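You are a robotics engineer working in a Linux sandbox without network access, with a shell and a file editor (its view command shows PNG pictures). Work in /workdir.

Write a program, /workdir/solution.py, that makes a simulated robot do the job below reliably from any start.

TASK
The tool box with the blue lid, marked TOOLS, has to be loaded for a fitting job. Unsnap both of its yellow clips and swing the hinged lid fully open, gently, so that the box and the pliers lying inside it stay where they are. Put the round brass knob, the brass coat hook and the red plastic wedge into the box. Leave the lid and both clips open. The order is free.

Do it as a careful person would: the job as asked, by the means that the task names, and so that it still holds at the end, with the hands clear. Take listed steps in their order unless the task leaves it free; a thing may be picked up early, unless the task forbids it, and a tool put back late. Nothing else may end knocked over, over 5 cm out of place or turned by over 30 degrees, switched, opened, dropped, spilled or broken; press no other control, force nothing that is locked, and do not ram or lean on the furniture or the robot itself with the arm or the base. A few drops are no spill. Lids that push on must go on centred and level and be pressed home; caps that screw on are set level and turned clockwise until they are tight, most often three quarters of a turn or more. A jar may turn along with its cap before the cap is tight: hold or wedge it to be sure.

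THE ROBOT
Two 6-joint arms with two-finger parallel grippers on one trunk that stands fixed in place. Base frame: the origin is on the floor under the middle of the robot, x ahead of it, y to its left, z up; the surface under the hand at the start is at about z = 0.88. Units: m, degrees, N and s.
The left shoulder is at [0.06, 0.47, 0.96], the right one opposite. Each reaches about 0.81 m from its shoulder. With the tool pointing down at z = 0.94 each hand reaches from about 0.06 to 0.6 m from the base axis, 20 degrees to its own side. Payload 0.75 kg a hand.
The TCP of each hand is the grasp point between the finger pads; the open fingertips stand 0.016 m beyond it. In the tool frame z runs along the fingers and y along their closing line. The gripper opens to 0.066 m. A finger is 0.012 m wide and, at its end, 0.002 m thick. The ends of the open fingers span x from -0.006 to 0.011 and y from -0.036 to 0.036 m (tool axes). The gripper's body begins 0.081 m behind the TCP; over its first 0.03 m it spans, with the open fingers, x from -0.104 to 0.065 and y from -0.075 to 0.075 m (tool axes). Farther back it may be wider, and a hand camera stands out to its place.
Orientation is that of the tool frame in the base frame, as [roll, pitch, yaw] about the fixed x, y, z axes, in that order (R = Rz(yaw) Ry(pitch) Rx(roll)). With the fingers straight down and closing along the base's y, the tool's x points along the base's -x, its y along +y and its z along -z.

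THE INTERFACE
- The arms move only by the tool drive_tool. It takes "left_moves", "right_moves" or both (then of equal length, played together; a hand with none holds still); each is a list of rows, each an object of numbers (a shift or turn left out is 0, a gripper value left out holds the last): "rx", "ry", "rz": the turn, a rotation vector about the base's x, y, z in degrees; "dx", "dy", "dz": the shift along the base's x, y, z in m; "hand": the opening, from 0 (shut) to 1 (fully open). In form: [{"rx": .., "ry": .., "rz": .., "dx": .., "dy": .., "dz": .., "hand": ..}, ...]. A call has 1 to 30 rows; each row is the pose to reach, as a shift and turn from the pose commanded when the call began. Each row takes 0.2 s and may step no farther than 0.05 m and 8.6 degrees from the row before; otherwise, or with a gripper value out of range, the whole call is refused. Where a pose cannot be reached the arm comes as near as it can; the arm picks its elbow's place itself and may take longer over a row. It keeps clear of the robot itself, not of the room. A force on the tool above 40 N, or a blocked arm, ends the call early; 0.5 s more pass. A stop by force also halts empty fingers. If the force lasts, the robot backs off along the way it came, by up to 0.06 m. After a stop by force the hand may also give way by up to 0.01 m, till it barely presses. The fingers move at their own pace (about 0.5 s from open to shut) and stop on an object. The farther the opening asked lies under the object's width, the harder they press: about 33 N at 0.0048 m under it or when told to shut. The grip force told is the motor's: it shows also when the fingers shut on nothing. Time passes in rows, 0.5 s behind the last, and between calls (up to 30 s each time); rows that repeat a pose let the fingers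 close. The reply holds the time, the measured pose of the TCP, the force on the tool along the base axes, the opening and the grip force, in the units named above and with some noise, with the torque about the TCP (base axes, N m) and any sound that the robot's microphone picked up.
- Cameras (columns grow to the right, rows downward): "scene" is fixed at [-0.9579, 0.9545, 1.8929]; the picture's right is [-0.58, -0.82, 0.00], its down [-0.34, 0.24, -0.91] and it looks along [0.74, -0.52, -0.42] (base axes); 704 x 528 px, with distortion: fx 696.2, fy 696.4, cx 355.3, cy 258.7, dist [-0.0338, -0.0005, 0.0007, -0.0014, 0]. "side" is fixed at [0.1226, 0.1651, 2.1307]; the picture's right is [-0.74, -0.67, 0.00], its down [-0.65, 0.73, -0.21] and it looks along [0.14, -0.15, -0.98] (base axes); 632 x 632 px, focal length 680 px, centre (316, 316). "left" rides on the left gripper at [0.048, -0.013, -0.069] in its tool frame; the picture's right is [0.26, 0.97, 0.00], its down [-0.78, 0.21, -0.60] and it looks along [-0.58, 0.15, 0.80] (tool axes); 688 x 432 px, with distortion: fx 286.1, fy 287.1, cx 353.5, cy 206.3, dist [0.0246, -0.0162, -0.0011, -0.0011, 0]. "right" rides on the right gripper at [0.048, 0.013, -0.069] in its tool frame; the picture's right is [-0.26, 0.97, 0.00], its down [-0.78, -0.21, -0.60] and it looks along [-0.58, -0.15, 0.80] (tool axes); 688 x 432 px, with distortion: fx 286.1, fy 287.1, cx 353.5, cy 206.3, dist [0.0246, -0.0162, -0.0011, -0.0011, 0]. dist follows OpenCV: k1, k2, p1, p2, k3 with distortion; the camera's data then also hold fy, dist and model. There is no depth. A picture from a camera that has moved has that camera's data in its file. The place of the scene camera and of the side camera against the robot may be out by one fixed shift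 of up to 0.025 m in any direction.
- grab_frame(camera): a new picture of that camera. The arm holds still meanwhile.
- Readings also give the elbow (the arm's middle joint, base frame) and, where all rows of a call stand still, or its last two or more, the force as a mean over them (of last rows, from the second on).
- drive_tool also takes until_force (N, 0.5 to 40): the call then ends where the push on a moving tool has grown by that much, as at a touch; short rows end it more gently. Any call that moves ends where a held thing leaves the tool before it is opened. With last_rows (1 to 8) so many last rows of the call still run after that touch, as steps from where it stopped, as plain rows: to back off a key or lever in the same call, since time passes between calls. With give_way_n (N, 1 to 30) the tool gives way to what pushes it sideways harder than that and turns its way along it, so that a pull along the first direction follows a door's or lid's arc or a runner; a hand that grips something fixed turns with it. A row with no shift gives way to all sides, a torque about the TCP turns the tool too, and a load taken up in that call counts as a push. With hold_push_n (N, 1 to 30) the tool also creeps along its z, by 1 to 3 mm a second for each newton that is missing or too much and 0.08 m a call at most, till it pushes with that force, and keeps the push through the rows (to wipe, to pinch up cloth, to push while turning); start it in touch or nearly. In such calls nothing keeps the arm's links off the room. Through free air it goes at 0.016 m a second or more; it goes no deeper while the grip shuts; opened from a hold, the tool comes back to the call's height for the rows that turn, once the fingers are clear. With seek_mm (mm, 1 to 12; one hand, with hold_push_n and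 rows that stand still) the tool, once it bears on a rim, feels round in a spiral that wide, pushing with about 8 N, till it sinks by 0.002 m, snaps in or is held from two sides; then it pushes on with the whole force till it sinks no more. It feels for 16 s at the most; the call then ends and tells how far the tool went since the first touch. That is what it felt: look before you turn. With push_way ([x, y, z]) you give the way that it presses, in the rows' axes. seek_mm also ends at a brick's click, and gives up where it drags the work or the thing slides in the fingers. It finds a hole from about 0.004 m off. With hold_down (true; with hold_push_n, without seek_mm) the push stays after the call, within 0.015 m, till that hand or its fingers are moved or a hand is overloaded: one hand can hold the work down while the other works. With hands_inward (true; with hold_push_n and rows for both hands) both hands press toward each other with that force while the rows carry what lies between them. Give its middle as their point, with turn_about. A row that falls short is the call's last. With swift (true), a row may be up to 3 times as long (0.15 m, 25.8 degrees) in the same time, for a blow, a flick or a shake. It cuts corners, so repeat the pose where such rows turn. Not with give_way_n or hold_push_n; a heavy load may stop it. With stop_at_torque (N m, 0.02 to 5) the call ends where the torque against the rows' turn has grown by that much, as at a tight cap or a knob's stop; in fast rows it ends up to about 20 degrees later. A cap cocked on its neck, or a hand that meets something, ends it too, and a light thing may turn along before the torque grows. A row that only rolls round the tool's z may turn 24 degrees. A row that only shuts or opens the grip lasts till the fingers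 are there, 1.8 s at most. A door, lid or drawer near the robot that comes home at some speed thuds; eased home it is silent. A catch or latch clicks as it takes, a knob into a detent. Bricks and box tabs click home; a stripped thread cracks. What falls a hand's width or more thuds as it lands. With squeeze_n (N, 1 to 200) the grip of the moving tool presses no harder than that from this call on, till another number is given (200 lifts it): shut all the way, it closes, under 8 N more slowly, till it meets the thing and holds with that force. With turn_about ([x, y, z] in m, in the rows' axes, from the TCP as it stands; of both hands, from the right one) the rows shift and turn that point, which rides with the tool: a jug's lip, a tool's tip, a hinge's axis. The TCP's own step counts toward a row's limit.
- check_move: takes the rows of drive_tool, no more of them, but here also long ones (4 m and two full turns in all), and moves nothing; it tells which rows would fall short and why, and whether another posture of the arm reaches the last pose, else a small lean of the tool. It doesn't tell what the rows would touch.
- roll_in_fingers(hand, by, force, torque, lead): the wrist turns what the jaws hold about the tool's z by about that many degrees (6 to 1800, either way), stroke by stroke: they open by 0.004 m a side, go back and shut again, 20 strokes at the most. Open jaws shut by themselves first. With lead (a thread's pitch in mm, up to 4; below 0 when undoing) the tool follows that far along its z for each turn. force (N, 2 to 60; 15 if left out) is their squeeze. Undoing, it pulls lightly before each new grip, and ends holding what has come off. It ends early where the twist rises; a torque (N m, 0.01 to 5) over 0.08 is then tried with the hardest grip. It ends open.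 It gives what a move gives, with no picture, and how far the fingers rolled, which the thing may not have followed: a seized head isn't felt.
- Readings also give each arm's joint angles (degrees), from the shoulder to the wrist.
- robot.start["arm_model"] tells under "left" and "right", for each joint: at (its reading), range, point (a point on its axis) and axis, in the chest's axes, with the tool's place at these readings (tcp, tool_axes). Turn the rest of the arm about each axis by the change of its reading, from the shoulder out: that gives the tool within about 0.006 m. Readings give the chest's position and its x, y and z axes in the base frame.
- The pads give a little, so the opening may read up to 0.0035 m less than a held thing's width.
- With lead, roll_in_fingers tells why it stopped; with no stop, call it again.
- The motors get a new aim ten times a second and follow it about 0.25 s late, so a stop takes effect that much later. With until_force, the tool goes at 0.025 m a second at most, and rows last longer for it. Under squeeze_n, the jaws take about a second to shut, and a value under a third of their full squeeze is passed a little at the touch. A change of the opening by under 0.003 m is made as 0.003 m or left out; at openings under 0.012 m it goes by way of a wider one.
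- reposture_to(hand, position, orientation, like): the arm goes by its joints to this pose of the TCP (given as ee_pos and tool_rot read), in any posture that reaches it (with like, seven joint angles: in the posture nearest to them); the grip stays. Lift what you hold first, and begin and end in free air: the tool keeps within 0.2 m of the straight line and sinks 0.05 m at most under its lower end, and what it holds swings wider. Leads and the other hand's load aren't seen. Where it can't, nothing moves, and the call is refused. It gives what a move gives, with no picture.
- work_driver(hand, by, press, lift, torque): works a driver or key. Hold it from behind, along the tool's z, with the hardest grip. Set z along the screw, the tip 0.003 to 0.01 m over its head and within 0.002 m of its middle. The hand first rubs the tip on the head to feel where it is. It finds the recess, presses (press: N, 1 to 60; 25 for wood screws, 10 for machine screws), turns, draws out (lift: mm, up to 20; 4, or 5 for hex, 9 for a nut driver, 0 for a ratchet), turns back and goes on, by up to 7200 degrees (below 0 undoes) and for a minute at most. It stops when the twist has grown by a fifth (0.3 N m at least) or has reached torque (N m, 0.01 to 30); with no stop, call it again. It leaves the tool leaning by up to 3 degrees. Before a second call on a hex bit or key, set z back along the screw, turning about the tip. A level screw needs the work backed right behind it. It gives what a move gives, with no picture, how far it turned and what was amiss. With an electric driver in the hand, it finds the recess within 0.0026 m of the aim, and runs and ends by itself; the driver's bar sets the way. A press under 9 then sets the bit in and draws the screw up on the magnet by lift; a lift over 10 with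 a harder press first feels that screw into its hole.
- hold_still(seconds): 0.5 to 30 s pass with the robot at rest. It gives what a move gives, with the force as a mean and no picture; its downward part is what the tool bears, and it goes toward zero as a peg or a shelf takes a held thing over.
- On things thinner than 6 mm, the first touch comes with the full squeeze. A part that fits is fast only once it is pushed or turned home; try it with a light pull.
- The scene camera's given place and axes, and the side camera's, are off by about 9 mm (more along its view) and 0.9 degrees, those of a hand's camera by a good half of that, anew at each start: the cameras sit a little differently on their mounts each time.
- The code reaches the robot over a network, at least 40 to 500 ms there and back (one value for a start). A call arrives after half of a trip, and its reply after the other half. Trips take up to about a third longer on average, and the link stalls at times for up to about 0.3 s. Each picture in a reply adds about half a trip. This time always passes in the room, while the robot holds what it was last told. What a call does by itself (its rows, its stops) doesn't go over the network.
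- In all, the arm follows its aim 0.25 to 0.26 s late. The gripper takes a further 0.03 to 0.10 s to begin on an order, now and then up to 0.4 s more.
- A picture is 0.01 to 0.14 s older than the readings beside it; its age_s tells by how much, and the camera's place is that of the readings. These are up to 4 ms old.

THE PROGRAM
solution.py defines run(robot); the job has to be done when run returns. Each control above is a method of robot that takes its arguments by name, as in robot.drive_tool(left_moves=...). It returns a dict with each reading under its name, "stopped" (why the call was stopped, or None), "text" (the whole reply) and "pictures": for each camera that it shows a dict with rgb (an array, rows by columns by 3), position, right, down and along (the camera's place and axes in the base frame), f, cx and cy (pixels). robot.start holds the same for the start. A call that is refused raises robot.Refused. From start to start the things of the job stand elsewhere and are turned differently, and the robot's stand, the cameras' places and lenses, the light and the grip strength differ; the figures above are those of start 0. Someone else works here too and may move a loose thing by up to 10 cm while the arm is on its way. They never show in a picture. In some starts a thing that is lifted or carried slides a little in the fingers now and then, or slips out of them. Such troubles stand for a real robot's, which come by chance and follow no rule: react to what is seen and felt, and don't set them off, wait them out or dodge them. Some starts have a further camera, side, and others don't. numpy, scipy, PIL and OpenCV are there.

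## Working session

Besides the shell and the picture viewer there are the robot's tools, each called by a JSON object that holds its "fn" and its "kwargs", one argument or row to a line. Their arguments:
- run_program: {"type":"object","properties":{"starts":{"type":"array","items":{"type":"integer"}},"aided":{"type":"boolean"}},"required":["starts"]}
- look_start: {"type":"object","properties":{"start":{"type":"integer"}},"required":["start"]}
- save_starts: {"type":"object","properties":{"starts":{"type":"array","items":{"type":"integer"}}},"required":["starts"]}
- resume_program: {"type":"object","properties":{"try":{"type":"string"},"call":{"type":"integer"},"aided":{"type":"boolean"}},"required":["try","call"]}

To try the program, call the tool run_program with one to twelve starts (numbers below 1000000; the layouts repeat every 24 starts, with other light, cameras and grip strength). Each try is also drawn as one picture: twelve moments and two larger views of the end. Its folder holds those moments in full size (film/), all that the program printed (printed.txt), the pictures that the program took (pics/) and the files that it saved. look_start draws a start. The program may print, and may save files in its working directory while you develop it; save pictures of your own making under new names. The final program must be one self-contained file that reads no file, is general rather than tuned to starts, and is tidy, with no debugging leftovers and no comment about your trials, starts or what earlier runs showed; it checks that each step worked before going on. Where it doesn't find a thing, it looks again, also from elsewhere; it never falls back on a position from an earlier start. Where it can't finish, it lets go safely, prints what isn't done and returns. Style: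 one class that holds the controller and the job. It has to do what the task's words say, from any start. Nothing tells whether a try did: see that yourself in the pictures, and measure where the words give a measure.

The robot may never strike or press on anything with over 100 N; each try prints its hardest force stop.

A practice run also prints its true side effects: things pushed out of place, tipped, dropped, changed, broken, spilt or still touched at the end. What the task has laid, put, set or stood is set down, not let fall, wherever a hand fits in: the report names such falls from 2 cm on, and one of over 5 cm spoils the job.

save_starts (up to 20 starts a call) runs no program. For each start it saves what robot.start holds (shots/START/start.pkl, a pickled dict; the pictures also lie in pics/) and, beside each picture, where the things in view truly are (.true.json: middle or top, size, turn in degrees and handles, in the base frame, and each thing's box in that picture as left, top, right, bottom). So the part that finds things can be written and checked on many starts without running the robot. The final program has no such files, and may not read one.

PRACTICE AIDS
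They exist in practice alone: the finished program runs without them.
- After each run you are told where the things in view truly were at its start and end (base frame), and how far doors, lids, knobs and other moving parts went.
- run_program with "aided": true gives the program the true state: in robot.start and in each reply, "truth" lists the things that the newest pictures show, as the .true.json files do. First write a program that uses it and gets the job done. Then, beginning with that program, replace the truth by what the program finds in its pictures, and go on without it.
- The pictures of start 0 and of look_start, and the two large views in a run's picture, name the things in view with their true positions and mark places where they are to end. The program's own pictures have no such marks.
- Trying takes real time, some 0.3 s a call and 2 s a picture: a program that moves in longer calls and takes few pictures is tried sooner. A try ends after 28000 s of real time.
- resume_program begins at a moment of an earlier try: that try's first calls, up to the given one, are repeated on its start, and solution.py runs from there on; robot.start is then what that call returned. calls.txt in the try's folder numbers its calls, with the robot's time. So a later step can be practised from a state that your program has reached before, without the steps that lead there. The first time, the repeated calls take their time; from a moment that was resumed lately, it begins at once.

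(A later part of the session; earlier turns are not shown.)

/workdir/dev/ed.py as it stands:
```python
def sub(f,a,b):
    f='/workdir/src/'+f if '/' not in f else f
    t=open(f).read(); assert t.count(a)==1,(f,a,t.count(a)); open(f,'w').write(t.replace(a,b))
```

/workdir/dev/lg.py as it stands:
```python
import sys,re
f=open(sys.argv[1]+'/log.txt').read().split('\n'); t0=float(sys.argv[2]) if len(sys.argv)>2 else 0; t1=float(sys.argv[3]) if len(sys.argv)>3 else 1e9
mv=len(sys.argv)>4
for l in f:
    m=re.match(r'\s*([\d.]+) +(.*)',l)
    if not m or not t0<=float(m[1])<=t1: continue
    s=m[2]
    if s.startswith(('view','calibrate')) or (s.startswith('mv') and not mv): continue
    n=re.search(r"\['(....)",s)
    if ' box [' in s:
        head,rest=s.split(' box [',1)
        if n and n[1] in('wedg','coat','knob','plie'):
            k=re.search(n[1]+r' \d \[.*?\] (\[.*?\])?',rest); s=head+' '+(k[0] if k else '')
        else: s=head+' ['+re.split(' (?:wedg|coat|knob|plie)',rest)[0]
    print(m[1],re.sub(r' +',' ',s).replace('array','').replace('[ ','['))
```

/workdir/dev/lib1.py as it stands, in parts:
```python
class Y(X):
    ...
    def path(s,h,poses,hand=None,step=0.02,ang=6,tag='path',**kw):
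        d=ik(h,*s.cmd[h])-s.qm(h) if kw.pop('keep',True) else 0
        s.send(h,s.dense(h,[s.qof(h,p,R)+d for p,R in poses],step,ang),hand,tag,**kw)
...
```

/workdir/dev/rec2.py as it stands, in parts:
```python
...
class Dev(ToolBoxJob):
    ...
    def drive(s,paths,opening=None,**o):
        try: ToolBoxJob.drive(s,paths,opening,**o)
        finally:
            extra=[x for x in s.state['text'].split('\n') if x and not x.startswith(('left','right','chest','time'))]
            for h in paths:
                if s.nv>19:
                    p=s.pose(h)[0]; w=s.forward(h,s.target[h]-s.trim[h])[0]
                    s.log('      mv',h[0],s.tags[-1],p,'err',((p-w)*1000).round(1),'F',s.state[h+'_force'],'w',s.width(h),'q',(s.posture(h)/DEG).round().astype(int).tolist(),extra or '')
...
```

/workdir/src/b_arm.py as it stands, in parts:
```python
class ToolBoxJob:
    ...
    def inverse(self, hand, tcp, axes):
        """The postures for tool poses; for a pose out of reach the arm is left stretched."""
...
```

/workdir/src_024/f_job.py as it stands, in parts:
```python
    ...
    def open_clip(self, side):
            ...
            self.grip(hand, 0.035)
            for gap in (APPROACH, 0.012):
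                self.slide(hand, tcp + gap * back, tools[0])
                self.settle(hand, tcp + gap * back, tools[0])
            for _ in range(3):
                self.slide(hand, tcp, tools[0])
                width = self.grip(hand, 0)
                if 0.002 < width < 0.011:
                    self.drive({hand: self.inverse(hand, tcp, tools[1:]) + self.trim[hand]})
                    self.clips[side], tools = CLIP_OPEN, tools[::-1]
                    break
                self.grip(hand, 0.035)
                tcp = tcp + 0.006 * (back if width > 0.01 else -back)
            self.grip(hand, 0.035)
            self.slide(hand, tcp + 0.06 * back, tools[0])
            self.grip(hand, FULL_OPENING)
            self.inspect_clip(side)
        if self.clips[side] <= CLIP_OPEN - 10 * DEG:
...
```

{"fn": "resume_program", "kwargs": {
  "try": "024_start496",
  "call": 123,
  "aided": true
}}

```text
start 496: the program ran to its end; ended at 298 s after 1 calls; force stops 0; side effects: hook is still touched; picture: runs/025_start496/film.png
truly, at the start (base frame, m): tool box left latch middle [0.291, -0.018, 1.006], turned to 0.0 degrees (shut 0.0, open 90.0); tool box right latch middle [0.291, -0.258, 1.006], turned to 0.0 degrees (shut 0.0, open 90.0); tool box lid middle [0.408, -0.138, 1.048], turned to -0.0 degrees (shut 0.0, open 100.0); cabinet knob middle [0.268, -0.396, 0.892], turned -60.0 degrees; tool box middle [0.41, -0.138, 0.96], turned -90.0 degrees; coat hook middle [0.452, 0.236, 0.887], turned -51.0 degrees; levelling wedge middle [0.536, -0.571, 0.887], turned -173.0 degrees; screw cup middle [0.37, 0.422, 0.92], turned -90.0 degrees; parts cup middle [0.37, -0.61, 0.92], turned -90.0 degrees; small wire connector drawer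 middle [0.667, 0.428, 1.202], slid to 0.0 (shut 0.0, open 0.111); tiny wire connector drawer middle [0.667, 0.524, 1.202], slid to 0.0 (shut 0.0, open 0.111); large angle bracket drawer middle [0.667, -0.432, 1.1], slid to 0.0 (shut 0.0, open 0.111); small metric fluted dowel drawer middle [0.667, 0.428, 1.1], slid to 0.0 (shut 0.0, open 0.111); tiny metric fluted dowel drawer middle [0.667, 0.524, 1.1], slid to 0.0 (shut 0.0, open 0.111); small metric wire connector drawer middle [0.667, -0.528, 1.1], slid to 0.0 (shut 0.0, open 0.111); small door bumper drawer middle [0.667, 0.428, 1.268], slid to -0.0 (shut 0.0, open 0.111)
truly, at the end (base frame, m): tool box left latch middle [0.292, -0.013, 1.0], turned to 90.0 degrees (shut 0.0, open 90.0); tool box right latch middle [0.293, -0.265, 1.0], turned to 90.0 degrees (shut 0.0, open 90.0); tool box lid middle [0.541, -0.138, 1.143], turned to 100.0 degrees (shut 0.0, open 100.0); cabinet knob middle [0.268, -0.396, 0.892], turned -60.0 degrees; tool box middle [0.411, -0.138, 0.96], turned -90.0 degrees; coat hook middle [0.41, -0.137, 1.084], turned 90.0 degrees; levelling wedge middle [0.536, -0.571, 0.887], turned -173.0 degrees; pliers middle [0.403, -0.139, 0.893], turned -90.0 degrees; screw cup middle [0.37, 0.422, 0.92], turned -90.0 degrees; tiny bed bolt drawer middle [0.667, -0.194, 1.1], slid to -0.0 (shut 0.0, open 0.111); small bed bolt drawer middle [0.667, -0.098, 1.1], slid to 0.0 (shut 0.0, open 0.111); tiny metric fender washer drawer middle [0.667, -0.194, 1.034], slid to 0.0 (shut 0.0, open 0.111); medium wall anchor middle [0.616, -0.1, 1.259], turned 88.0 degrees; small metric fender washer drawer middle [0.667, -0.098, 1.034], slid to 0.0 (shut 0.0, open 0.111); small inch fluted dowel middle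 [0.614, 0.002, 1.193], turned 92.0 degrees; large inch fluted dowel drawer middle [0.667, -0.194, 1.202], slid to -0.0 (shut 0.0, open 0.111)
truly, parts that move: tool box left latch turns from 0 (shut) to 90 (open) degrees: 0 at the start, 0 to 90 on the way, 90 at the end; tool box right latch turns from 0 (shut) to 90 (open) degrees: 0 at the start, 0 to 90 on the way, 90 at the end; tool box lid turns from 0 (shut) to 100 (open) degrees: -0 at the start, -0 to 100 on the way, 100 at the end; small wire connector drawer slides from 0 (shut) to 111 (open) mm: 0 at the start, 0 to 0 on the way, 0 at the end; tiny wire connector drawer slides from 0 (shut) to 111 (open) mm: 0 at the start, 0 to 0 on the way, 0 at the end; large angle bracket drawer slides from 0 (shut) to 111 (open) mm: 0 at the start, 0 to 0 on the way, 0 at the end; small metric fluted dowel drawer slides from 0 (shut) to 111 (open) mm: 0 at the start, 0 to 0 on the way, 0 at the end; tiny metric fluted dowel drawer slides from 0 (shut) to 111 (open) mm: 0 at the start, 0 to 0 on the way, 0 at the end
['time_s: 297.2', 'left_ee_pos: [0.3037, 0.465, 1.1626]', 'left_tool_rot: [-178.1, 1.2, 179.4]', 'left_force: [3.0, -0.3, 0.9]', 'left_torque: [0.02, 0.0, 0.04]', 'left_width: 0.066', 'left_grasp_force: 0.0', 'left_joint angles: [-0.4, -19.4, 0.0, 90.1, 2.0, 108.2, -0.5]', 'right_ee_pos: [0.4091, -0.1532, 1.0926]', 'right_tool_rot: [179.2, -39.8, 89.3]', 'right_force: [18.0, 10.2, 6.6]', 'right_torque: [-0.22, 0.2, 0.17]', 'right_width: 0.0453', 'right_grasp_force: 32.6', 'right_joint angles: [28.7, 6.5, 0.0, 84.6, 35.9, 70.0, 112.8]', "right joints allow a turn about the tool's z of: [60.0, -280.0]"]
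{'name': 'cabinet knob', 'centre': [0.268, -0.396, 0.892], 'size': [0.03, 0.03, 0.024], 'yaw': -60.0, 'tilt': 0}
{'name': 'tool box', 'centre': [0.411, -0.138, 0.96], 'size': [0.49, 0.2, 0.16], 'yaw': -90.0, 'tilt': 0}
{'name': 'coat hook', 'centre': [0.41, -0.137, 1.084], 'size': [0.064, 0.053, 0.018], 'yaw': 90.0, 'tilt': 4}
{'name': 'levelling wedge', 'centre': [0.536, -0.571, 0.887], 'size': [0.09, 0.042, 0.015], 'yaw': -173.0, 'tilt': 0}
```

{"fn": "resume_program", "kwargs": {
  "try": "024_start496",
  "call": 124,
  "aided": true
}}

```text
start 496: the program ran to its end; ended at 301 s after 1 calls; force stops 0; side effects: hook is still touched; picture: runs/026_start496/film.png
truly, at the start (base frame, m): tool box left latch middle [0.291, -0.018, 1.006], turned to 0.0 degrees (shut 0.0, open 90.0); tool box right latch middle [0.291, -0.258, 1.006], turned to 0.0 degrees (shut 0.0, open 90.0); tool box lid middle [0.408, -0.138, 1.048], turned to -0.0 degrees (shut 0.0, open 100.0); cabinet knob middle [0.268, -0.396, 0.892], turned -60.0 degrees; tool box middle [0.41, -0.138, 0.96], turned -90.0 degrees; coat hook middle [0.452, 0.236, 0.887], turned -51.0 degrees; levelling wedge middle [0.536, -0.571, 0.887], turned -173.0 degrees; screw cup middle [0.37, 0.422, 0.92], turned -90.0 degrees; parts cup middle [0.37, -0.61, 0.92], turned -90.0 degrees; small wire connector drawer middle [0.667, 0.428, 1.202], slid to 0.0 (shut 0.0, open 0.111); tiny wire connector drawer middle [0.667, 0.524, 1.202], slid to 0.0 (shut 0.0, open 0.111); large angle bracket drawer middle [0.667, -0.432, 1.1], slid to 0.0 (shut 0.0, open 0.111); small metric fluted dowel drawer middle [0.667, 0.428, 1.1], slid to 0.0 (shut 0.0, open 0.111); tiny metric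 fluted dowel drawer middle [0.667, 0.524, 1.1], slid to 0.0 (shut 0.0, open 0.111); small metric wire connector drawer middle [0.667, -0.528, 1.1], slid to 0.0 (shut 0.0, open 0.111); small door bumper drawer middle [0.667, 0.428, 1.268], slid to -0.0 (shut 0.0, open 0.111)
truly, at the end (base frame, m): tool box left latch middle [0.292, -0.013, 1.0], turned to 90.0 degrees (shut 0.0, open 90.0); tool box right latch middle [0.293, -0.265, 1.0], turned to 90.0 degrees (shut 0.0, open 90.0); tool box lid middle [0.541, -0.138, 1.143], turned to 100.0 degrees (shut 0.0, open 100.0); cabinet knob middle [0.268, -0.396, 0.892], turned -60.0 degrees; tool box middle [0.411, -0.138, 0.96], turned -90.0 degrees; coat hook middle [0.408, -0.036, 0.949], turned 90.0 degrees; levelling wedge middle [0.536, -0.571, 0.887], turned -173.0 degrees; pliers middle [0.403, -0.139, 0.893], turned -90.0 degrees; screw cup middle [0.37, 0.422, 0.92], turned -90.0 degrees; medium metric hex nut drawer middle [0.667, -0.002, 0.968], slid to 0.0 (shut 0.0, open 0.111); medium barrel nut drawer middle [0.667, -0.002, 0.902], slid to 0.0 (shut 0.0, open 0.111); medium metric fender washer drawer middle [0.667, -0.002, 1.034], slid to 0.0 (shut 0.0, open 0.111); large metric hex nut drawer middle [0.667, 0.094, 0.968], slid to 0.0 (shut 0.0, open 0.111); small bed bolt drawer middle [0.667, -0.098, 1.1], slid to 0.0 (shut 0.0, open 0.111); medium bed bolt drawer middle [0.667, -0.002, 1.1], slid to 0.0 (shut 0.0, open 0.111); large barrel nut drawer middle [0.667, 0.094, 0.902], slid to 0.0 (shut 0.0, open 0.111)
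truly, parts that move: tool box left latch turns from 0 (shut) to 90 (open) degrees: 0 at the start, 0 to 90 on the way, 90 at the end; tool box right latch turns from 0 (shut) to 90 (open) degrees: 0 at the start, 0 to 90 on the way, 90 at the end; tool box lid turns from 0 (shut) to 100 (open) degrees: -0 at the start, -0 to 100 on the way, 100 at the end; small wire connector drawer slides from 0 (shut) to 111 (open) mm: 0 at the start, 0 to 0 on the way, 0 at the end; tiny wire connector drawer slides from 0 (shut) to 111 (open) mm: 0 at the start, 0 to 0 on the way, 0 at the end; large angle bracket drawer slides from 0 (shut) to 111 (open) mm: 0 at the start, 0 to 0 on the way, 0 at the end; small metric fluted dowel drawer slides from 0 (shut) to 111 (open) mm: 0 at the start, 0 to 0 on the way, 0 at the end; tiny metric fluted dowel drawer slides from 0 (shut) to 111 (open) mm: 0 at the start, 0 to 0 on the way, 0 at the end
['time_s: 300.7', 'left_ee_pos: [0.3036, 0.465, 1.1627]', 'left_tool_rot: [-178.1, 1.3, 179.4]', 'left_force: [2.8, -0.2, 0.8]', 'left_torque: [0.02, -0.01, 0.04]', 'left_width: 0.066', 'left_grasp_force: 0.0', 'left_joint angles: [-0.5, -19.4, 0.0, 90.1, 2.0, 108.2, -0.5]', 'right_ee_pos: [0.4074, -0.0527, 0.9591]', 'right_tool_rot: [-176.5, -34.4, 86.7]', 'right_force: [-10.9, -10.8, 0.2]', 'right_torque: [-0.24, 0.25, 0.22]', 'right_width: 0.0453', 'right_grasp_force: 32.6', 'right_joint angles: [40.7, 24.5, 0.0, 82.0, 33.0, 55.5, 118.2]', "right joints allow a turn about the tool's z of: [50.0, -290.0]"]
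{'name': 'cabinet knob', 'centre': [0.268, -0.396, 0.892], 'size': [0.03, 0.03, 0.024], 'yaw': -60.0, 'tilt': 0}
{'name': 'tool box', 'centre': [0.411, -0.138, 0.96], 'size': [0.49, 0.2, 0.16], 'yaw': -90.0, 'tilt': 0}
{'name': 'coat hook', 'centre': [0.408, -0.036, 0.949], 'size': [0.064, 0.053, 0.018], 'yaw': 90.0, 'tilt': 4}
{'name': 'levelling wedge', 'centre': [0.536, -0.571, 0.887], 'size': [0.09, 0.042, 0.015], 'yaw': -173.0, 'tilt': 0}
```

{"fn": "resume_program", "kwargs": {
  "try": "024_start496",
  "call": 128,
  "aided": true
}}

```text
start 496: the program ran to its end; ended at 307 s after 0 calls; force stops 0; side effects: none; picture: runs/027_start496/film.png
truly, at the start (base frame, m): tool box left latch middle [0.291, -0.018, 1.006], turned to 0.0 degrees (shut 0.0, open 90.0); tool box right latch middle [0.291, -0.258, 1.006], turned to 0.0 degrees (shut 0.0, open 90.0); tool box lid middle [0.408, -0.138, 1.048], turned to -0.0 degrees (shut 0.0, open 100.0); cabinet knob middle [0.268, -0.396, 0.892], turned -60.0 degrees; tool box middle [0.41, -0.138, 0.96], turned -90.0 degrees; coat hook middle [0.452, 0.236, 0.887], turned -51.0 degrees; levelling wedge middle [0.536, -0.571, 0.887], turned -173.0 degrees; screw cup middle [0.37, 0.422, 0.92], turned -90.0 degrees; parts cup middle [0.37, -0.61, 0.92], turned -90.0 degrees; small wire connector drawer middle [0.667, 0.428, 1.202], slid to 0.0 (shut 0.0, open 0.111); tiny wire connector drawer middle [0.667, 0.524, 1.202], slid to 0.0 (shut 0.0, open 0.111); large angle bracket drawer middle [0.667, -0.432, 1.1], slid to 0.0 (shut 0.0, open 0.111); small metric fluted dowel drawer middle [0.667, 0.428, 1.1], slid to 0.0 (shut 0.0, open 0.111); tiny metric fluted dowel drawer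 middle [0.667, 0.524, 1.1], slid to 0.0 (shut 0.0, open 0.111); small metric wire connector drawer middle [0.667, -0.528, 1.1], slid to 0.0 (shut 0.0, open 0.111); small door bumper drawer middle [0.667, 0.428, 1.268], slid to -0.0 (shut 0.0, open 0.111)
truly, at the end (base frame, m): tool box left latch middle [0.292, -0.013, 1.0], turned to 90.0 degrees (shut 0.0, open 90.0); tool box right latch middle [0.293, -0.265, 1.0], turned to 90.0 degrees (shut 0.0, open 90.0); tool box lid middle [0.541, -0.138, 1.143], turned to 100.0 degrees (shut 0.0, open 100.0); cabinet knob middle [0.268, -0.396, 0.892], turned -60.0 degrees; tool box middle [0.411, -0.138, 0.96], turned -90.0 degrees; coat hook middle [0.406, -0.034, 0.899], turned 85.0 degrees; levelling wedge middle [0.536, -0.571, 0.887], turned -173.0 degrees; pliers middle [0.403, -0.139, 0.893], turned -90.0 degrees; screw cup middle [0.37, 0.422, 0.92], turned -90.0 degrees; medium metric hex nut drawer middle [0.667, -0.002, 0.968], slid to 0.0 (shut 0.0, open 0.111); medium barrel nut drawer middle [0.667, -0.002, 0.902], slid to 0.0 (shut 0.0, open 0.111); medium metric fender washer drawer middle [0.667, -0.002, 1.034], slid to 0.0 (shut 0.0, open 0.111); large metric hex nut drawer middle [0.667, 0.094, 0.968], slid to 0.0 (shut 0.0, open 0.111); medium bed bolt drawer middle [0.667, -0.002, 1.1], slid to 0.0 (shut 0.0, open 0.111); small bed bolt drawer middle [0.667, -0.098, 1.1], slid to 0.0 (shut 0.0, open 0.111); large barrel nut drawer middle [0.667, 0.094, 0.902], slid to 0.0 (shut 0.0, open 0.111)
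truly, parts that move: tool box left latch turns from 0 (shut) to 90 (open) degrees: 0 at the start, 0 to 90 on the way, 90 at the end; tool box right latch turns from 0 (shut) to 90 (open) degrees: 0 at the start, 0 to 90 on the way, 90 at the end; tool box lid turns from 0 (shut) to 100 (open) degrees: -0 at the start, -0 to 100 on the way, 100 at the end; small wire connector drawer slides from 0 (shut) to 111 (open) mm: 0 at the start, 0 to 0 on the way, 0 at the end; tiny wire connector drawer slides from 0 (shut) to 111 (open) mm: 0 at the start, 0 to 0 on the way, 0 at the end; large angle bracket drawer slides from 0 (shut) to 111 (open) mm: 0 at the start, 0 to 0 on the way, 0 at the end; small metric fluted dowel drawer slides from 0 (shut) to 111 (open) mm: 0 at the start, 0 to 0 on the way, 0 at the end; tiny metric fluted dowel drawer slides from 0 (shut) to 111 (open) mm: 0 at the start, 0 to 0 on the way, 0 at the end
['time_s: 307.2', 'left_ee_pos: [0.3034, 0.465, 1.1628]', 'left_tool_rot: [-178.1, 1.3, 179.4]', 'left_force: [2.3, -0.2, 0.5]', 'left_mean force: [2.41, -0.32, 0.92]', 'left_torque: [0.01, -0.01, 0.04]', 'left_width: 0.066', 'left_grasp_force: 0.2', 'left_joint angles: [-0.5, -19.5, 0.0, 90.1, 2.0, 108.2, -0.5]', 'right_ee_pos: [0.4071, -0.0511, 0.9586]', 'right_tool_rot: [-176.1, -34.7, 86.6]', 'right_force: [1.4, 0.8, 1.7]', 'right_mean force: [-1.15, -0.5, 0.04]', 'right_torque: [-0.16, 0.25, 0.14]', 'right_width: 0.066', 'right_grasp_force: 0.1', 'right_joint angles: [40.7, 24.7, 0.0, 81.9, 33.6, 55.5, 117.9]', "right joints allow a turn about the tool's z of: [50.0, -290.0]"]
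```

```bash
cd /workdir && python3 - <<'E'
from PIL import Image
import os
d='runs/024_start496/pics/'
n=['143_right','159_left','162_right','165_right','168_left','171_right']
W=Image.new('RGB',(688*2,432*3))
for i,k in enumerate(n): W.paste(Image.open(d+k+'.png'),((i%2)*688,(i//2)*432))
W.save('/tmp/m.png')
E
```

```text
(no output)
```

View /tmp/m.png

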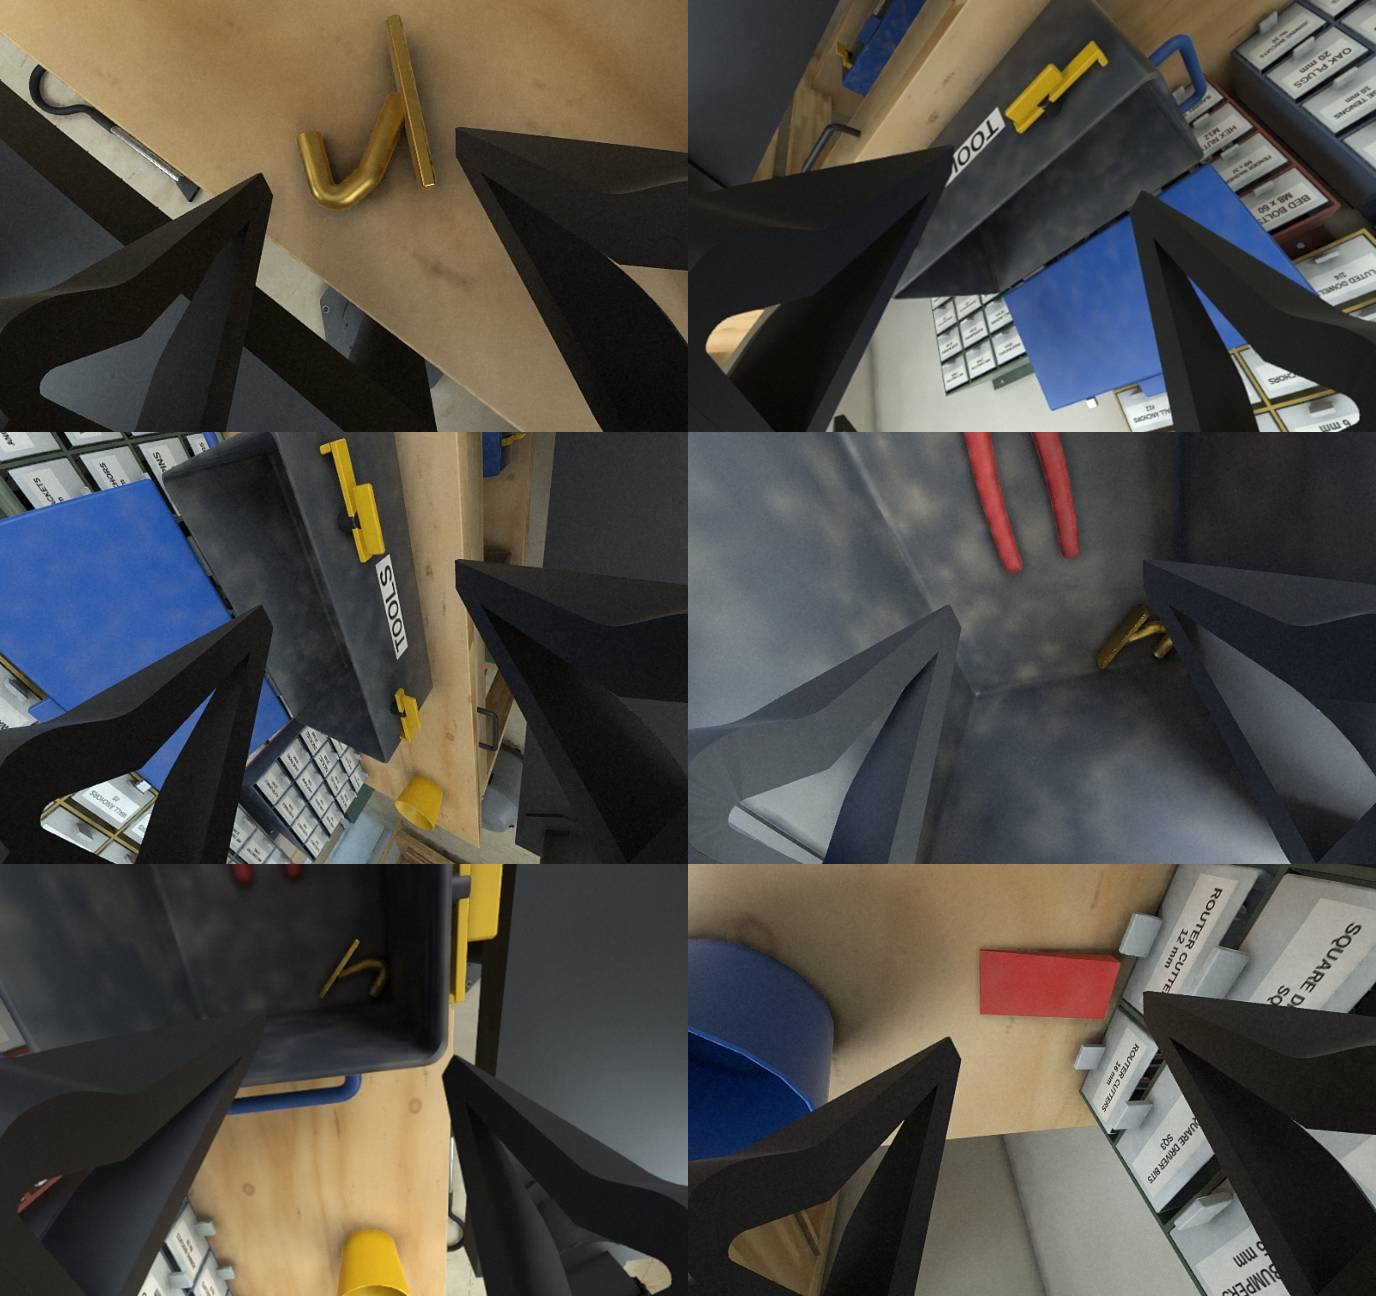

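{"fn": "resume_program", "kwargs": {
  "try": "024_start496",
  "call": 152,
  "aided": true
}}

```text
start 496: the program ran to its end; ended at 378 s after 1 calls; force stops 1, the hardest at 40 N; side effects: knob is still touched; picture: runs/028_start496/film.png
truly, at the start (base frame, m): tool box left latch middle [0.291, -0.018, 1.006], turned to 0.0 degrees (shut 0.0, open 90.0); tool box right latch middle [0.291, -0.258, 1.006], turned to 0.0 degrees (shut 0.0, open 90.0); tool box lid middle [0.408, -0.138, 1.048], turned to -0.0 degrees (shut 0.0, open 100.0); cabinet knob middle [0.268, -0.396, 0.892], turned -60.0 degrees; tool box middle [0.41, -0.138, 0.96], turned -90.0 degrees; coat hook middle [0.452, 0.236, 0.887], turned -51.0 degrees; levelling wedge middle [0.536, -0.571, 0.887], turned -173.0 degrees; screw cup middle [0.37, 0.422, 0.92], turned -90.0 degrees; parts cup middle [0.37, -0.61, 0.92], turned -90.0 degrees; small wire connector drawer middle [0.667, 0.428, 1.202], slid to 0.0 (shut 0.0, open 0.111); tiny wire connector drawer middle [0.667, 0.524, 1.202], slid to 0.0 (shut 0.0, open 0.111); large angle bracket drawer middle [0.667, -0.432, 1.1], slid to 0.0 (shut 0.0, open 0.111); small metric fluted dowel drawer middle [0.667, 0.428, 1.1], slid to 0.0 (shut 0.0, open 0.111); tiny metric fluted dowel drawer middle [0.667, 0.524, 1.1], slid to 0.0 (shut 0.0, open 0.111); small metric wire connector drawer middle [0.667, -0.528, 1.1], slid to 0.0 (shut 0.0, open 0.111); small door bumper drawer middle [0.667, 0.428, 1.268], slid to -0.0 (shut 0.0, open 0.111)
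truly, at the end (base frame, m): tool box left latch middle [0.286, 0.01, 1.0], turned to 90.0 degrees (shut 0.0, open 90.0); tool box right latch middle [0.263, -0.241, 1.0], turned to 90.0 degrees (shut 0.0, open 90.0); tool box lid middle [0.523, -0.138, 1.143], turned to 100.0 degrees (shut 0.0, open 100.0); cabinet knob middle [0.267, -0.395, 0.892], turned -60.0 degrees; tool box middle [0.393, -0.126, 0.96], turned -95.0 degrees; coat hook middle [0.398, -0.022, 0.899], turned 79.0 degrees; levelling wedge middle [0.536, -0.571, 0.887], turned -173.0 degrees; pliers middle [0.385, -0.126, 0.893], turned -95.0 degrees; parts cup middle [0.37, -0.61, 0.92], turned -90.0 degrees; biscuits drawer middle [0.454, -0.366, 0.762], slid to 0.0 (shut 0.0, open 0.281); screw cup middle [0.37, 0.422, 0.92], turned -90.0 degrees; small wire connector drawer middle [0.667, 0.428, 1.202], slid to 0.0 (shut 0.0, open 0.111); tiny wire connector drawer middle [0.667, 0.524, 1.202], slid to 0.0 (shut 0.0, open 0.111); small metric fluted dowel drawer middle [0.667, 0.428, 1.1], slid to 0.0 (shut 0.0, open 0.111); tiny metric fluted dowel drawer middle [0.667, 0.524, 1.1], slid to 0.0 (shut 0.0, open 0.111); large cabinet knob drawer middle [0.667, -0.432, 0.902], slid to 0.0 (shut 0.0, open 0.111)
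truly, parts that move: tool box left latch turns from 0 (shut) to 90 (open) degrees: 0 at the start, 0 to 90 on the way, 90 at the end; tool box right latch turns from 0 (shut) to 90 (open) degrees: 0 at the start, 0 to 90 on the way, 90 at the end; tool box lid turns from 0 (shut) to 100 (open) degrees: -0 at the start, -0 to 100 on the way, 100 at the end; small wire connector drawer slides from 0 (shut) to 111 (open) mm: 0 at the start, 0 to 0 on the way, 0 at the end; tiny wire connector drawer slides from 0 (shut) to 111 (open) mm: 0 at the start, 0 to 0 on the way, 0 at the end; large angle bracket drawer slides from 0 (shut) to 111 (open) mm: 0 at the start, 0 to 0 on the way, 0 at the end; small metric fluted dowel drawer slides from 0 (shut) to 111 (open) mm: 0 at the start, 0 to 0 on the way, 0 at the end; tiny metric fluted dowel drawer slides from 0 (shut) to 111 (open) mm: 0 at the start, 0 to 0 on the way, 0 at the end
['time_s: 377.6', 'left_ee_pos: [0.3028, 0.467, 1.1585]', 'left_tool_rot: [-178.1, 0.4, 179.3]', 'left_force: [0.4, -0.5, -0.1]', 'left_torque: [0.08, -0.04, 0.04]', 'left_width: 0.066', 'left_grasp_force: 0.0', 'left_joint angles: [-0.9, -19.3, 0.0, 90.8, 2.0, 108.2, -1.0]', 'right_ee_pos: [0.2997, -0.4235, 0.8968]', 'right_tool_rot: [-178.8, -36.8, -37.7]', 'right_force: [17.5, 1.3, 0.2]', 'right_torque: [0.56, 0.09, 0.08]', 'right_width: 0.0', 'right_grasp_force: 0.1', 'right_joint angles: [39.2, -17.4, 0.0, 151.2, -50.9, 48.2, -67.7]', "right joints allow a turn about the tool's z of: [240.0, -100.0]", 'stops so far: 1, the hardest at 40 N']
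{'name': 'cabinet knob', 'centre': [0.267, -0.395, 0.892], 'size': [0.03, 0.03, 0.024], 'yaw': -60.0, 'tilt': 0}
{'name': 'tool box', 'centre': [0.393, -0.126, 0.96], 'size': [0.49, 0.2, 0.16], 'yaw': -95.0, 'tilt': 0}
{'name': 'coat hook', 'centre': [0.398, -0.022, 0.899], 'size': [0.064, 0.053, 0.018], 'yaw': 79.0, 'tilt': 12}
{'name': 'levelling wedge', 'centre': [0.536, -0.571, 0.887], 'size': [0.09, 0.042, 0.015], 'yaw': -173.0, 'tilt': 0}
{'name': 'parts cup', 'centre': [0.37, -0.61, 0.92], 'size': [0.1, 0.098, 0.08], 'yaw': -90.0, 'tilt': 0}
```

```bash
cd /workdir && cat dev/inj2.py; cat dev/ed.py; python3 dev/lg.py runs/023_start10 60 135 1 | cut -c1-230 | head -60
```

```text
# test of inspect_box: believe the box elsewhere, look again
_stow=Dev.stow
def stow(s,name):
    rng=np.random.default_rng(int(s.state['time_s']*10)); true=s.box.copy(); keep=dict(s.found)
    for size in (0.017,0.06):
        a=rng.uniform(0,7); d=np.r_[-size*abs(np.cos(a)),size*np.sin(a),rng.normal(0,size*1.5)]
        s.box=true+d; s.sightings=[s.box]
        s.found={n:(r,s.box+turn(2,d[2])@(p-true)) if n=='pliers' else (r,p) for n,(r,p) in keep.items()}
        try: s.inspect_box(); s.log('TEST',(d*[1000,1000,57]).round(),'->',((s.box-true)*[1000,1000,57]).round(),((s.found['pliers'][1]-keep['pliers'][1])*[1000,1000,57]).round())
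        except RuntimeError as e: s.log('TEST',(d*[1000,1000,57]).round(),'FAILED',e)
        s.box=true; s.found=dict(keep)
Dev.stow=stow
def sub(f,a,b):
    f='/workdir/src/'+f if '/' not in f else f
    t=open(f).read(); assert t.count(a)==1,(f,a,t.count(a)); open(f,'w').write(t.replace(a,b))
61.8 mv r locate [0.4255 -0.5244 0.9948] err [-2.5 0.9 0.5] F [2.0, 0.4, 7.1] w 0.066 q [-6, 1, 101, -4, 75, -9] 
61.8 recognise ['knob'] 0 ('knob', 0, 0.94, 1745) 
61.8 locate ['knob'] knob 0 [0.445 -0.532] [4, 2, 79]
61.8 get_bearings [] [0.509 -0.198 -0.011] [4, 2, -1] ang [0, 0, 0] [0.0, 0.0, -0.0]
64.6 mv r inspect_clip [0.3033 -0.4705 1.1561] err [2.4 -0.7 -0.1] F [0.1, -0.9, -9.1] w 0.066 q [0, -19, 91, 0, 108, 0] 
68.9 mv l inspect_clip [0.2638 -0.0414 1.1236] err [-1.3 1.3 -1.7] F [-2.3, 18.7, -6.7] w 0.066 q [-81, 26, 51, 37, 83, -38] 
68.9 find_box [1] True [0.517 -0.1985 0.0393]
68.9 inspect_clip [1] [0.517 -0.198 0.039] [12, 2, 2] ang [0, 0, 0] [0.0, 0.0, -0.0]
74.5 mv l open_clip [0.3206 -0.0858 0.9998] err [-1.8 0.3 -0.2] F [1.1, 0.0, 4.3] w 0.066 q [-84, 54, 52, 90, 86, 74] 
75.7 mv l open_clip [0.3204 -0.0864 0.9972] err [-2.1 -0.3 -2.8] F [-0.6, 19.6, 2.5] w 0.035 q [-84, 55, 52, 90, 86, 75] 
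76.5 mv l open_clip [0.3203 -0.0864 0.9972] err [-2.2 -0.3 -2.8] F [-0.6, 18.7, 2.7] w 0.035 q [-84, 55, 52, 90, 86, 74] 
77.5 mv l open_clip [0.3223 -0.0863 1.0014] err [-0.1 -0.2 1.4] F [-1.6, 20.7, 3.2] w 0.035 q [-84, 55, 52, 91, 86, 73] 
78.8 mv l open_clip [0.3566 -0.0824 1.0015] err [1.2 2.4 1.5] F [-5.1, 28.9, 3.1] w 0.035 q [-80, 55, 50, 92, 83, 74] 
79.6 mv l open_clip [0.3572 -0.0847 1.0008] err [1.8 0.1 0.8] F [-4.5, 30.0, 2.6] w 0.035 q [-80, 56, 49, 92, 83, 75] 
80.5 mv l open_clip [0.3534 -0.0871 1.0008] err [-2. -2.3 0.8] F [-0.6, 12.0, 1.6] w 0.035 q [-81, 56, 49, 92, 83, 75] 
81.4 mv l open_clip [0.3555 -0.0849 0.9957] err [0.1 -0.1 -4.3] F [2.5, -22.8, -2.9] w 0.035 q [-80, 56, 50, 92, 83, 74] 
82.6 mv l open_clip [0.3681 -0.0842 1. ] err [0.7 0.1 -0. ] F [-5.4, 29.8, 2.4] w 0.035 q [-79, 56, 48, 92, 82, 75] 
83.6 mv l open_clip [0.3683 -0.0842 1. ] err [0.9 0.1 -0. ] F [-6.6, 31.2, 2.3] w 0.0059 q [-79, 56, 48, 92, 82, 75] 
87.3 mv l open_clip [0.3684 -0.0857 1.0014] err [1. -1.4 1.4] F [1.7, -18.1, 4.7] w 0.0072 q [-79, 56, 49, 94, 81, -24] 
88.4 mv l open_clip [0.3685 -0.0857 1.0004] err [1.1 -1.4 0.4] F [1.1, -4.9, 3.1] w 0.0352 q [-79, 56, 49, 94, 81, -26] 
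90.3 mv l open_clip [0.3067 -0.0892 0.9869] err [-0.7 -2.6 -13.1] F [2.5, -31.9, -7.8] w 0.0352 q [-85, 56, 53, 92, 87, -27] 
91.3 mv l open_clip [0.3064 -0.0884 0.9864] err [-1. -1.7 -13.6] F [2.4, -21.8, -6.5] w 0.066 q [-85, 55, 53, 92, 87, -28] 
93.9 mv l inspect_clip [0.2831 -0.0451 1.1331] err [-0.4 -4.3 -9.1] F [2.4, -12.5, 0.2] w 0.066 q [-78, 32, 37, 32, 90, 13] 
93.9 find_box [1] True [0.517 -0.199 0.0393]
93.9 inspect_clip [1] [0.517 -0.199 0.039] [11, 2, 2] ang [89, 0, 0] [90.0, 0.0, -0.0]
93.9 open_clip [1] [0.517 -0.199 0.039] [11, 2, 2] ang [89, 0, 0] [90.0, 0.0, -0.0]
98.4 mv l inspect_clip [0.3032 0.4703 1.1578] err [2.3 0.1 1.6] F [11.0, -0.4, 8.7] w 0.066 q [0, -19, 91, 0, 109, 0] 
101.3 mv r inspect_clip [0.2975 -0.3383 1.1522] err [-1.6 -0.7 1.7] F [7.9, 6.6, 9.8] w 0.066 q [44, -31, 107, -21, 81, -26] 
101.3 find_box [-1] True [0.509 -0.197 0.0087]
101.3 inspect_clip [-1] [0.509 -0.197 0.009] [3, 4, 0] ang [89, 0, 0] [90.0, 0.0, -0.0]
105.9 mv r open_clip [0.32 -0.3186 1.0008] err [-0. 0.1 0.8] F [3.3, 1.2, 8.1] w 0.066 q [68, -9, 159, -109, 78, -28] 
107.0 mv r open_clip [0.3199 -0.3177 1.0005] err [-0.2 0.9 0.5] F [3.9, 6.2, -1.0] w 0.035 q [68, -8, 159, -109, 79, -28] 
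107.8 mv r open_clip [0.3198 -0.3178 1.0004] err [-0.3 0.8 0.4] F [4.2, 5.1, -0.4] w 0.035 q [68, -8, 159, -109, 79, -28] 
109.3 mv r open_clip [0.3527 -0.3193 1.0012] err [-0.4 -0.9 1.2] F [-8.1, -7.7, 3.3] w 0.035 q [58, -6, 157, -118, 74, -26] 
110.2 mv r open_clip [0.3533 -0.3178 0.9995] err [0.3 0.6 -0.5] F [-2.5, -6.8, 6.9] w 0.035 q [58, -5, 156, -119, 74, -25] 
111.2 mv r open_clip [0.3649 -0.3185 1.0005] err [-0.2 -0.2 0.5] F [-8.9, -8.0, 3.6] w 0.035 q [55, -4, 155, -122, 73, -24] 
112.3 mv r open_clip [0.3661 -0.3194 1.0002] err [1.1 -1.1 0.2] F [-9.5, -10.9, 1.6] w 0.0057 q [55, -4, 155, -122, 73, -24] 
116.2 mv r open_clip [0.367 -0.3165 1.0029] err [1.9 1.8 2.9] F [-3.5, -2.5, 6.6] w 0.0073 q [54, -4, 155, -123, 74, 74] 
117.3 mv r open_clip [0.367 -0.3161 1.0027] err [1.9 2.2 2.7] F [-1.5, -0.8, 5.2] w 0.0353 q [54, -4, 155, -123, 74, 77] 
119.2 mv r open_clip [0.3044 -0.3169 1.0009] err [-0.7 1.9 0.9] F [6.8, 11.0, -9.3] w 0.0353 q [73, -9, 161, -106, 82, 73] 
120.2 mv r open_clip [0.304 -0.3173 1.0026] err [-1.1 1.5 2.6] F [3.0, 5.4, 1.3] w 0.066 q [73, -9, 161, -106, 82, 74] 
124.4 mv r inspect_clip [0.2648 -0.2995 1.1426] err [-0.4 -0.7 0.8] F [0.8, 2.7, -7.8] w 0.066 q [63, -31, 110, -32, 84, 86] 
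124.4 find_box [-1] True [0.513 -0.201 -0.0109]
124.4 inspect_clip [-1] [0.513 -0.201 -0.011] [6, -1, -1] ang [89, 88, 0] [90.0, 90.0, -0.0]
124.4 open_clip [-1] [0.513 -0.201 -0.011] [6, -1, -1] ang [89, 88, 0] [90.0, 90.0, -0.0]
129.2 mv r open_lid [0.3388 -0.2015 1.0211] err [-0.6 -0.4 2.1] F [-0.8, 2.8, 5.8] w 0.066 q [73, 5, 136, -104, 79, 52] 
130.3 mv r open_lid [0.3386 -0.2015 1.0202] err [-0.8 -0.4 1.2] F [-1.1, 2.9, 4.9] w 0.03 q [73, 5, 136, -104, 79, 52] 
131.2 mv r open_lid [0.3386 -0.2016 1.02 ] err [-0.8 -0.5 1. ] F [-2.0, 3.8, 3.3] w 0.03 q [73, 5, 136, -104, 79, 52] 
132.8 mv r open_lid [0.3835 -0.2013 1.0197] err [-0.9 -0.8 0.7] F [-7.5, -11.5, 2.8] w 0.03 q [65, 7, 132, -111, 73, 52] 
```

```bash
cd /workdir && python3 - <<'E'
import sys; sys.path.insert(0,'dev')
from ed import sub
sub('f_job.py','''                    self.drive({hand: self.inverse(hand, tcp, tools[1:]) + self.trim[hand]})
''','''                    # Drawing back a little keeps the soft arm from shoving the box meanwhile.
                    self.drive({hand: self.inverse(hand, tcp + 0.003 * back, tools[1:]) + self.trim[hand]})
''')
E
printf '\nDev.stow=lambda s,name: None\n' > dev/noload.py; cat src/*.py dev/rec2.py dev/noload.py > solution.py
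```

```text
(no output)
```

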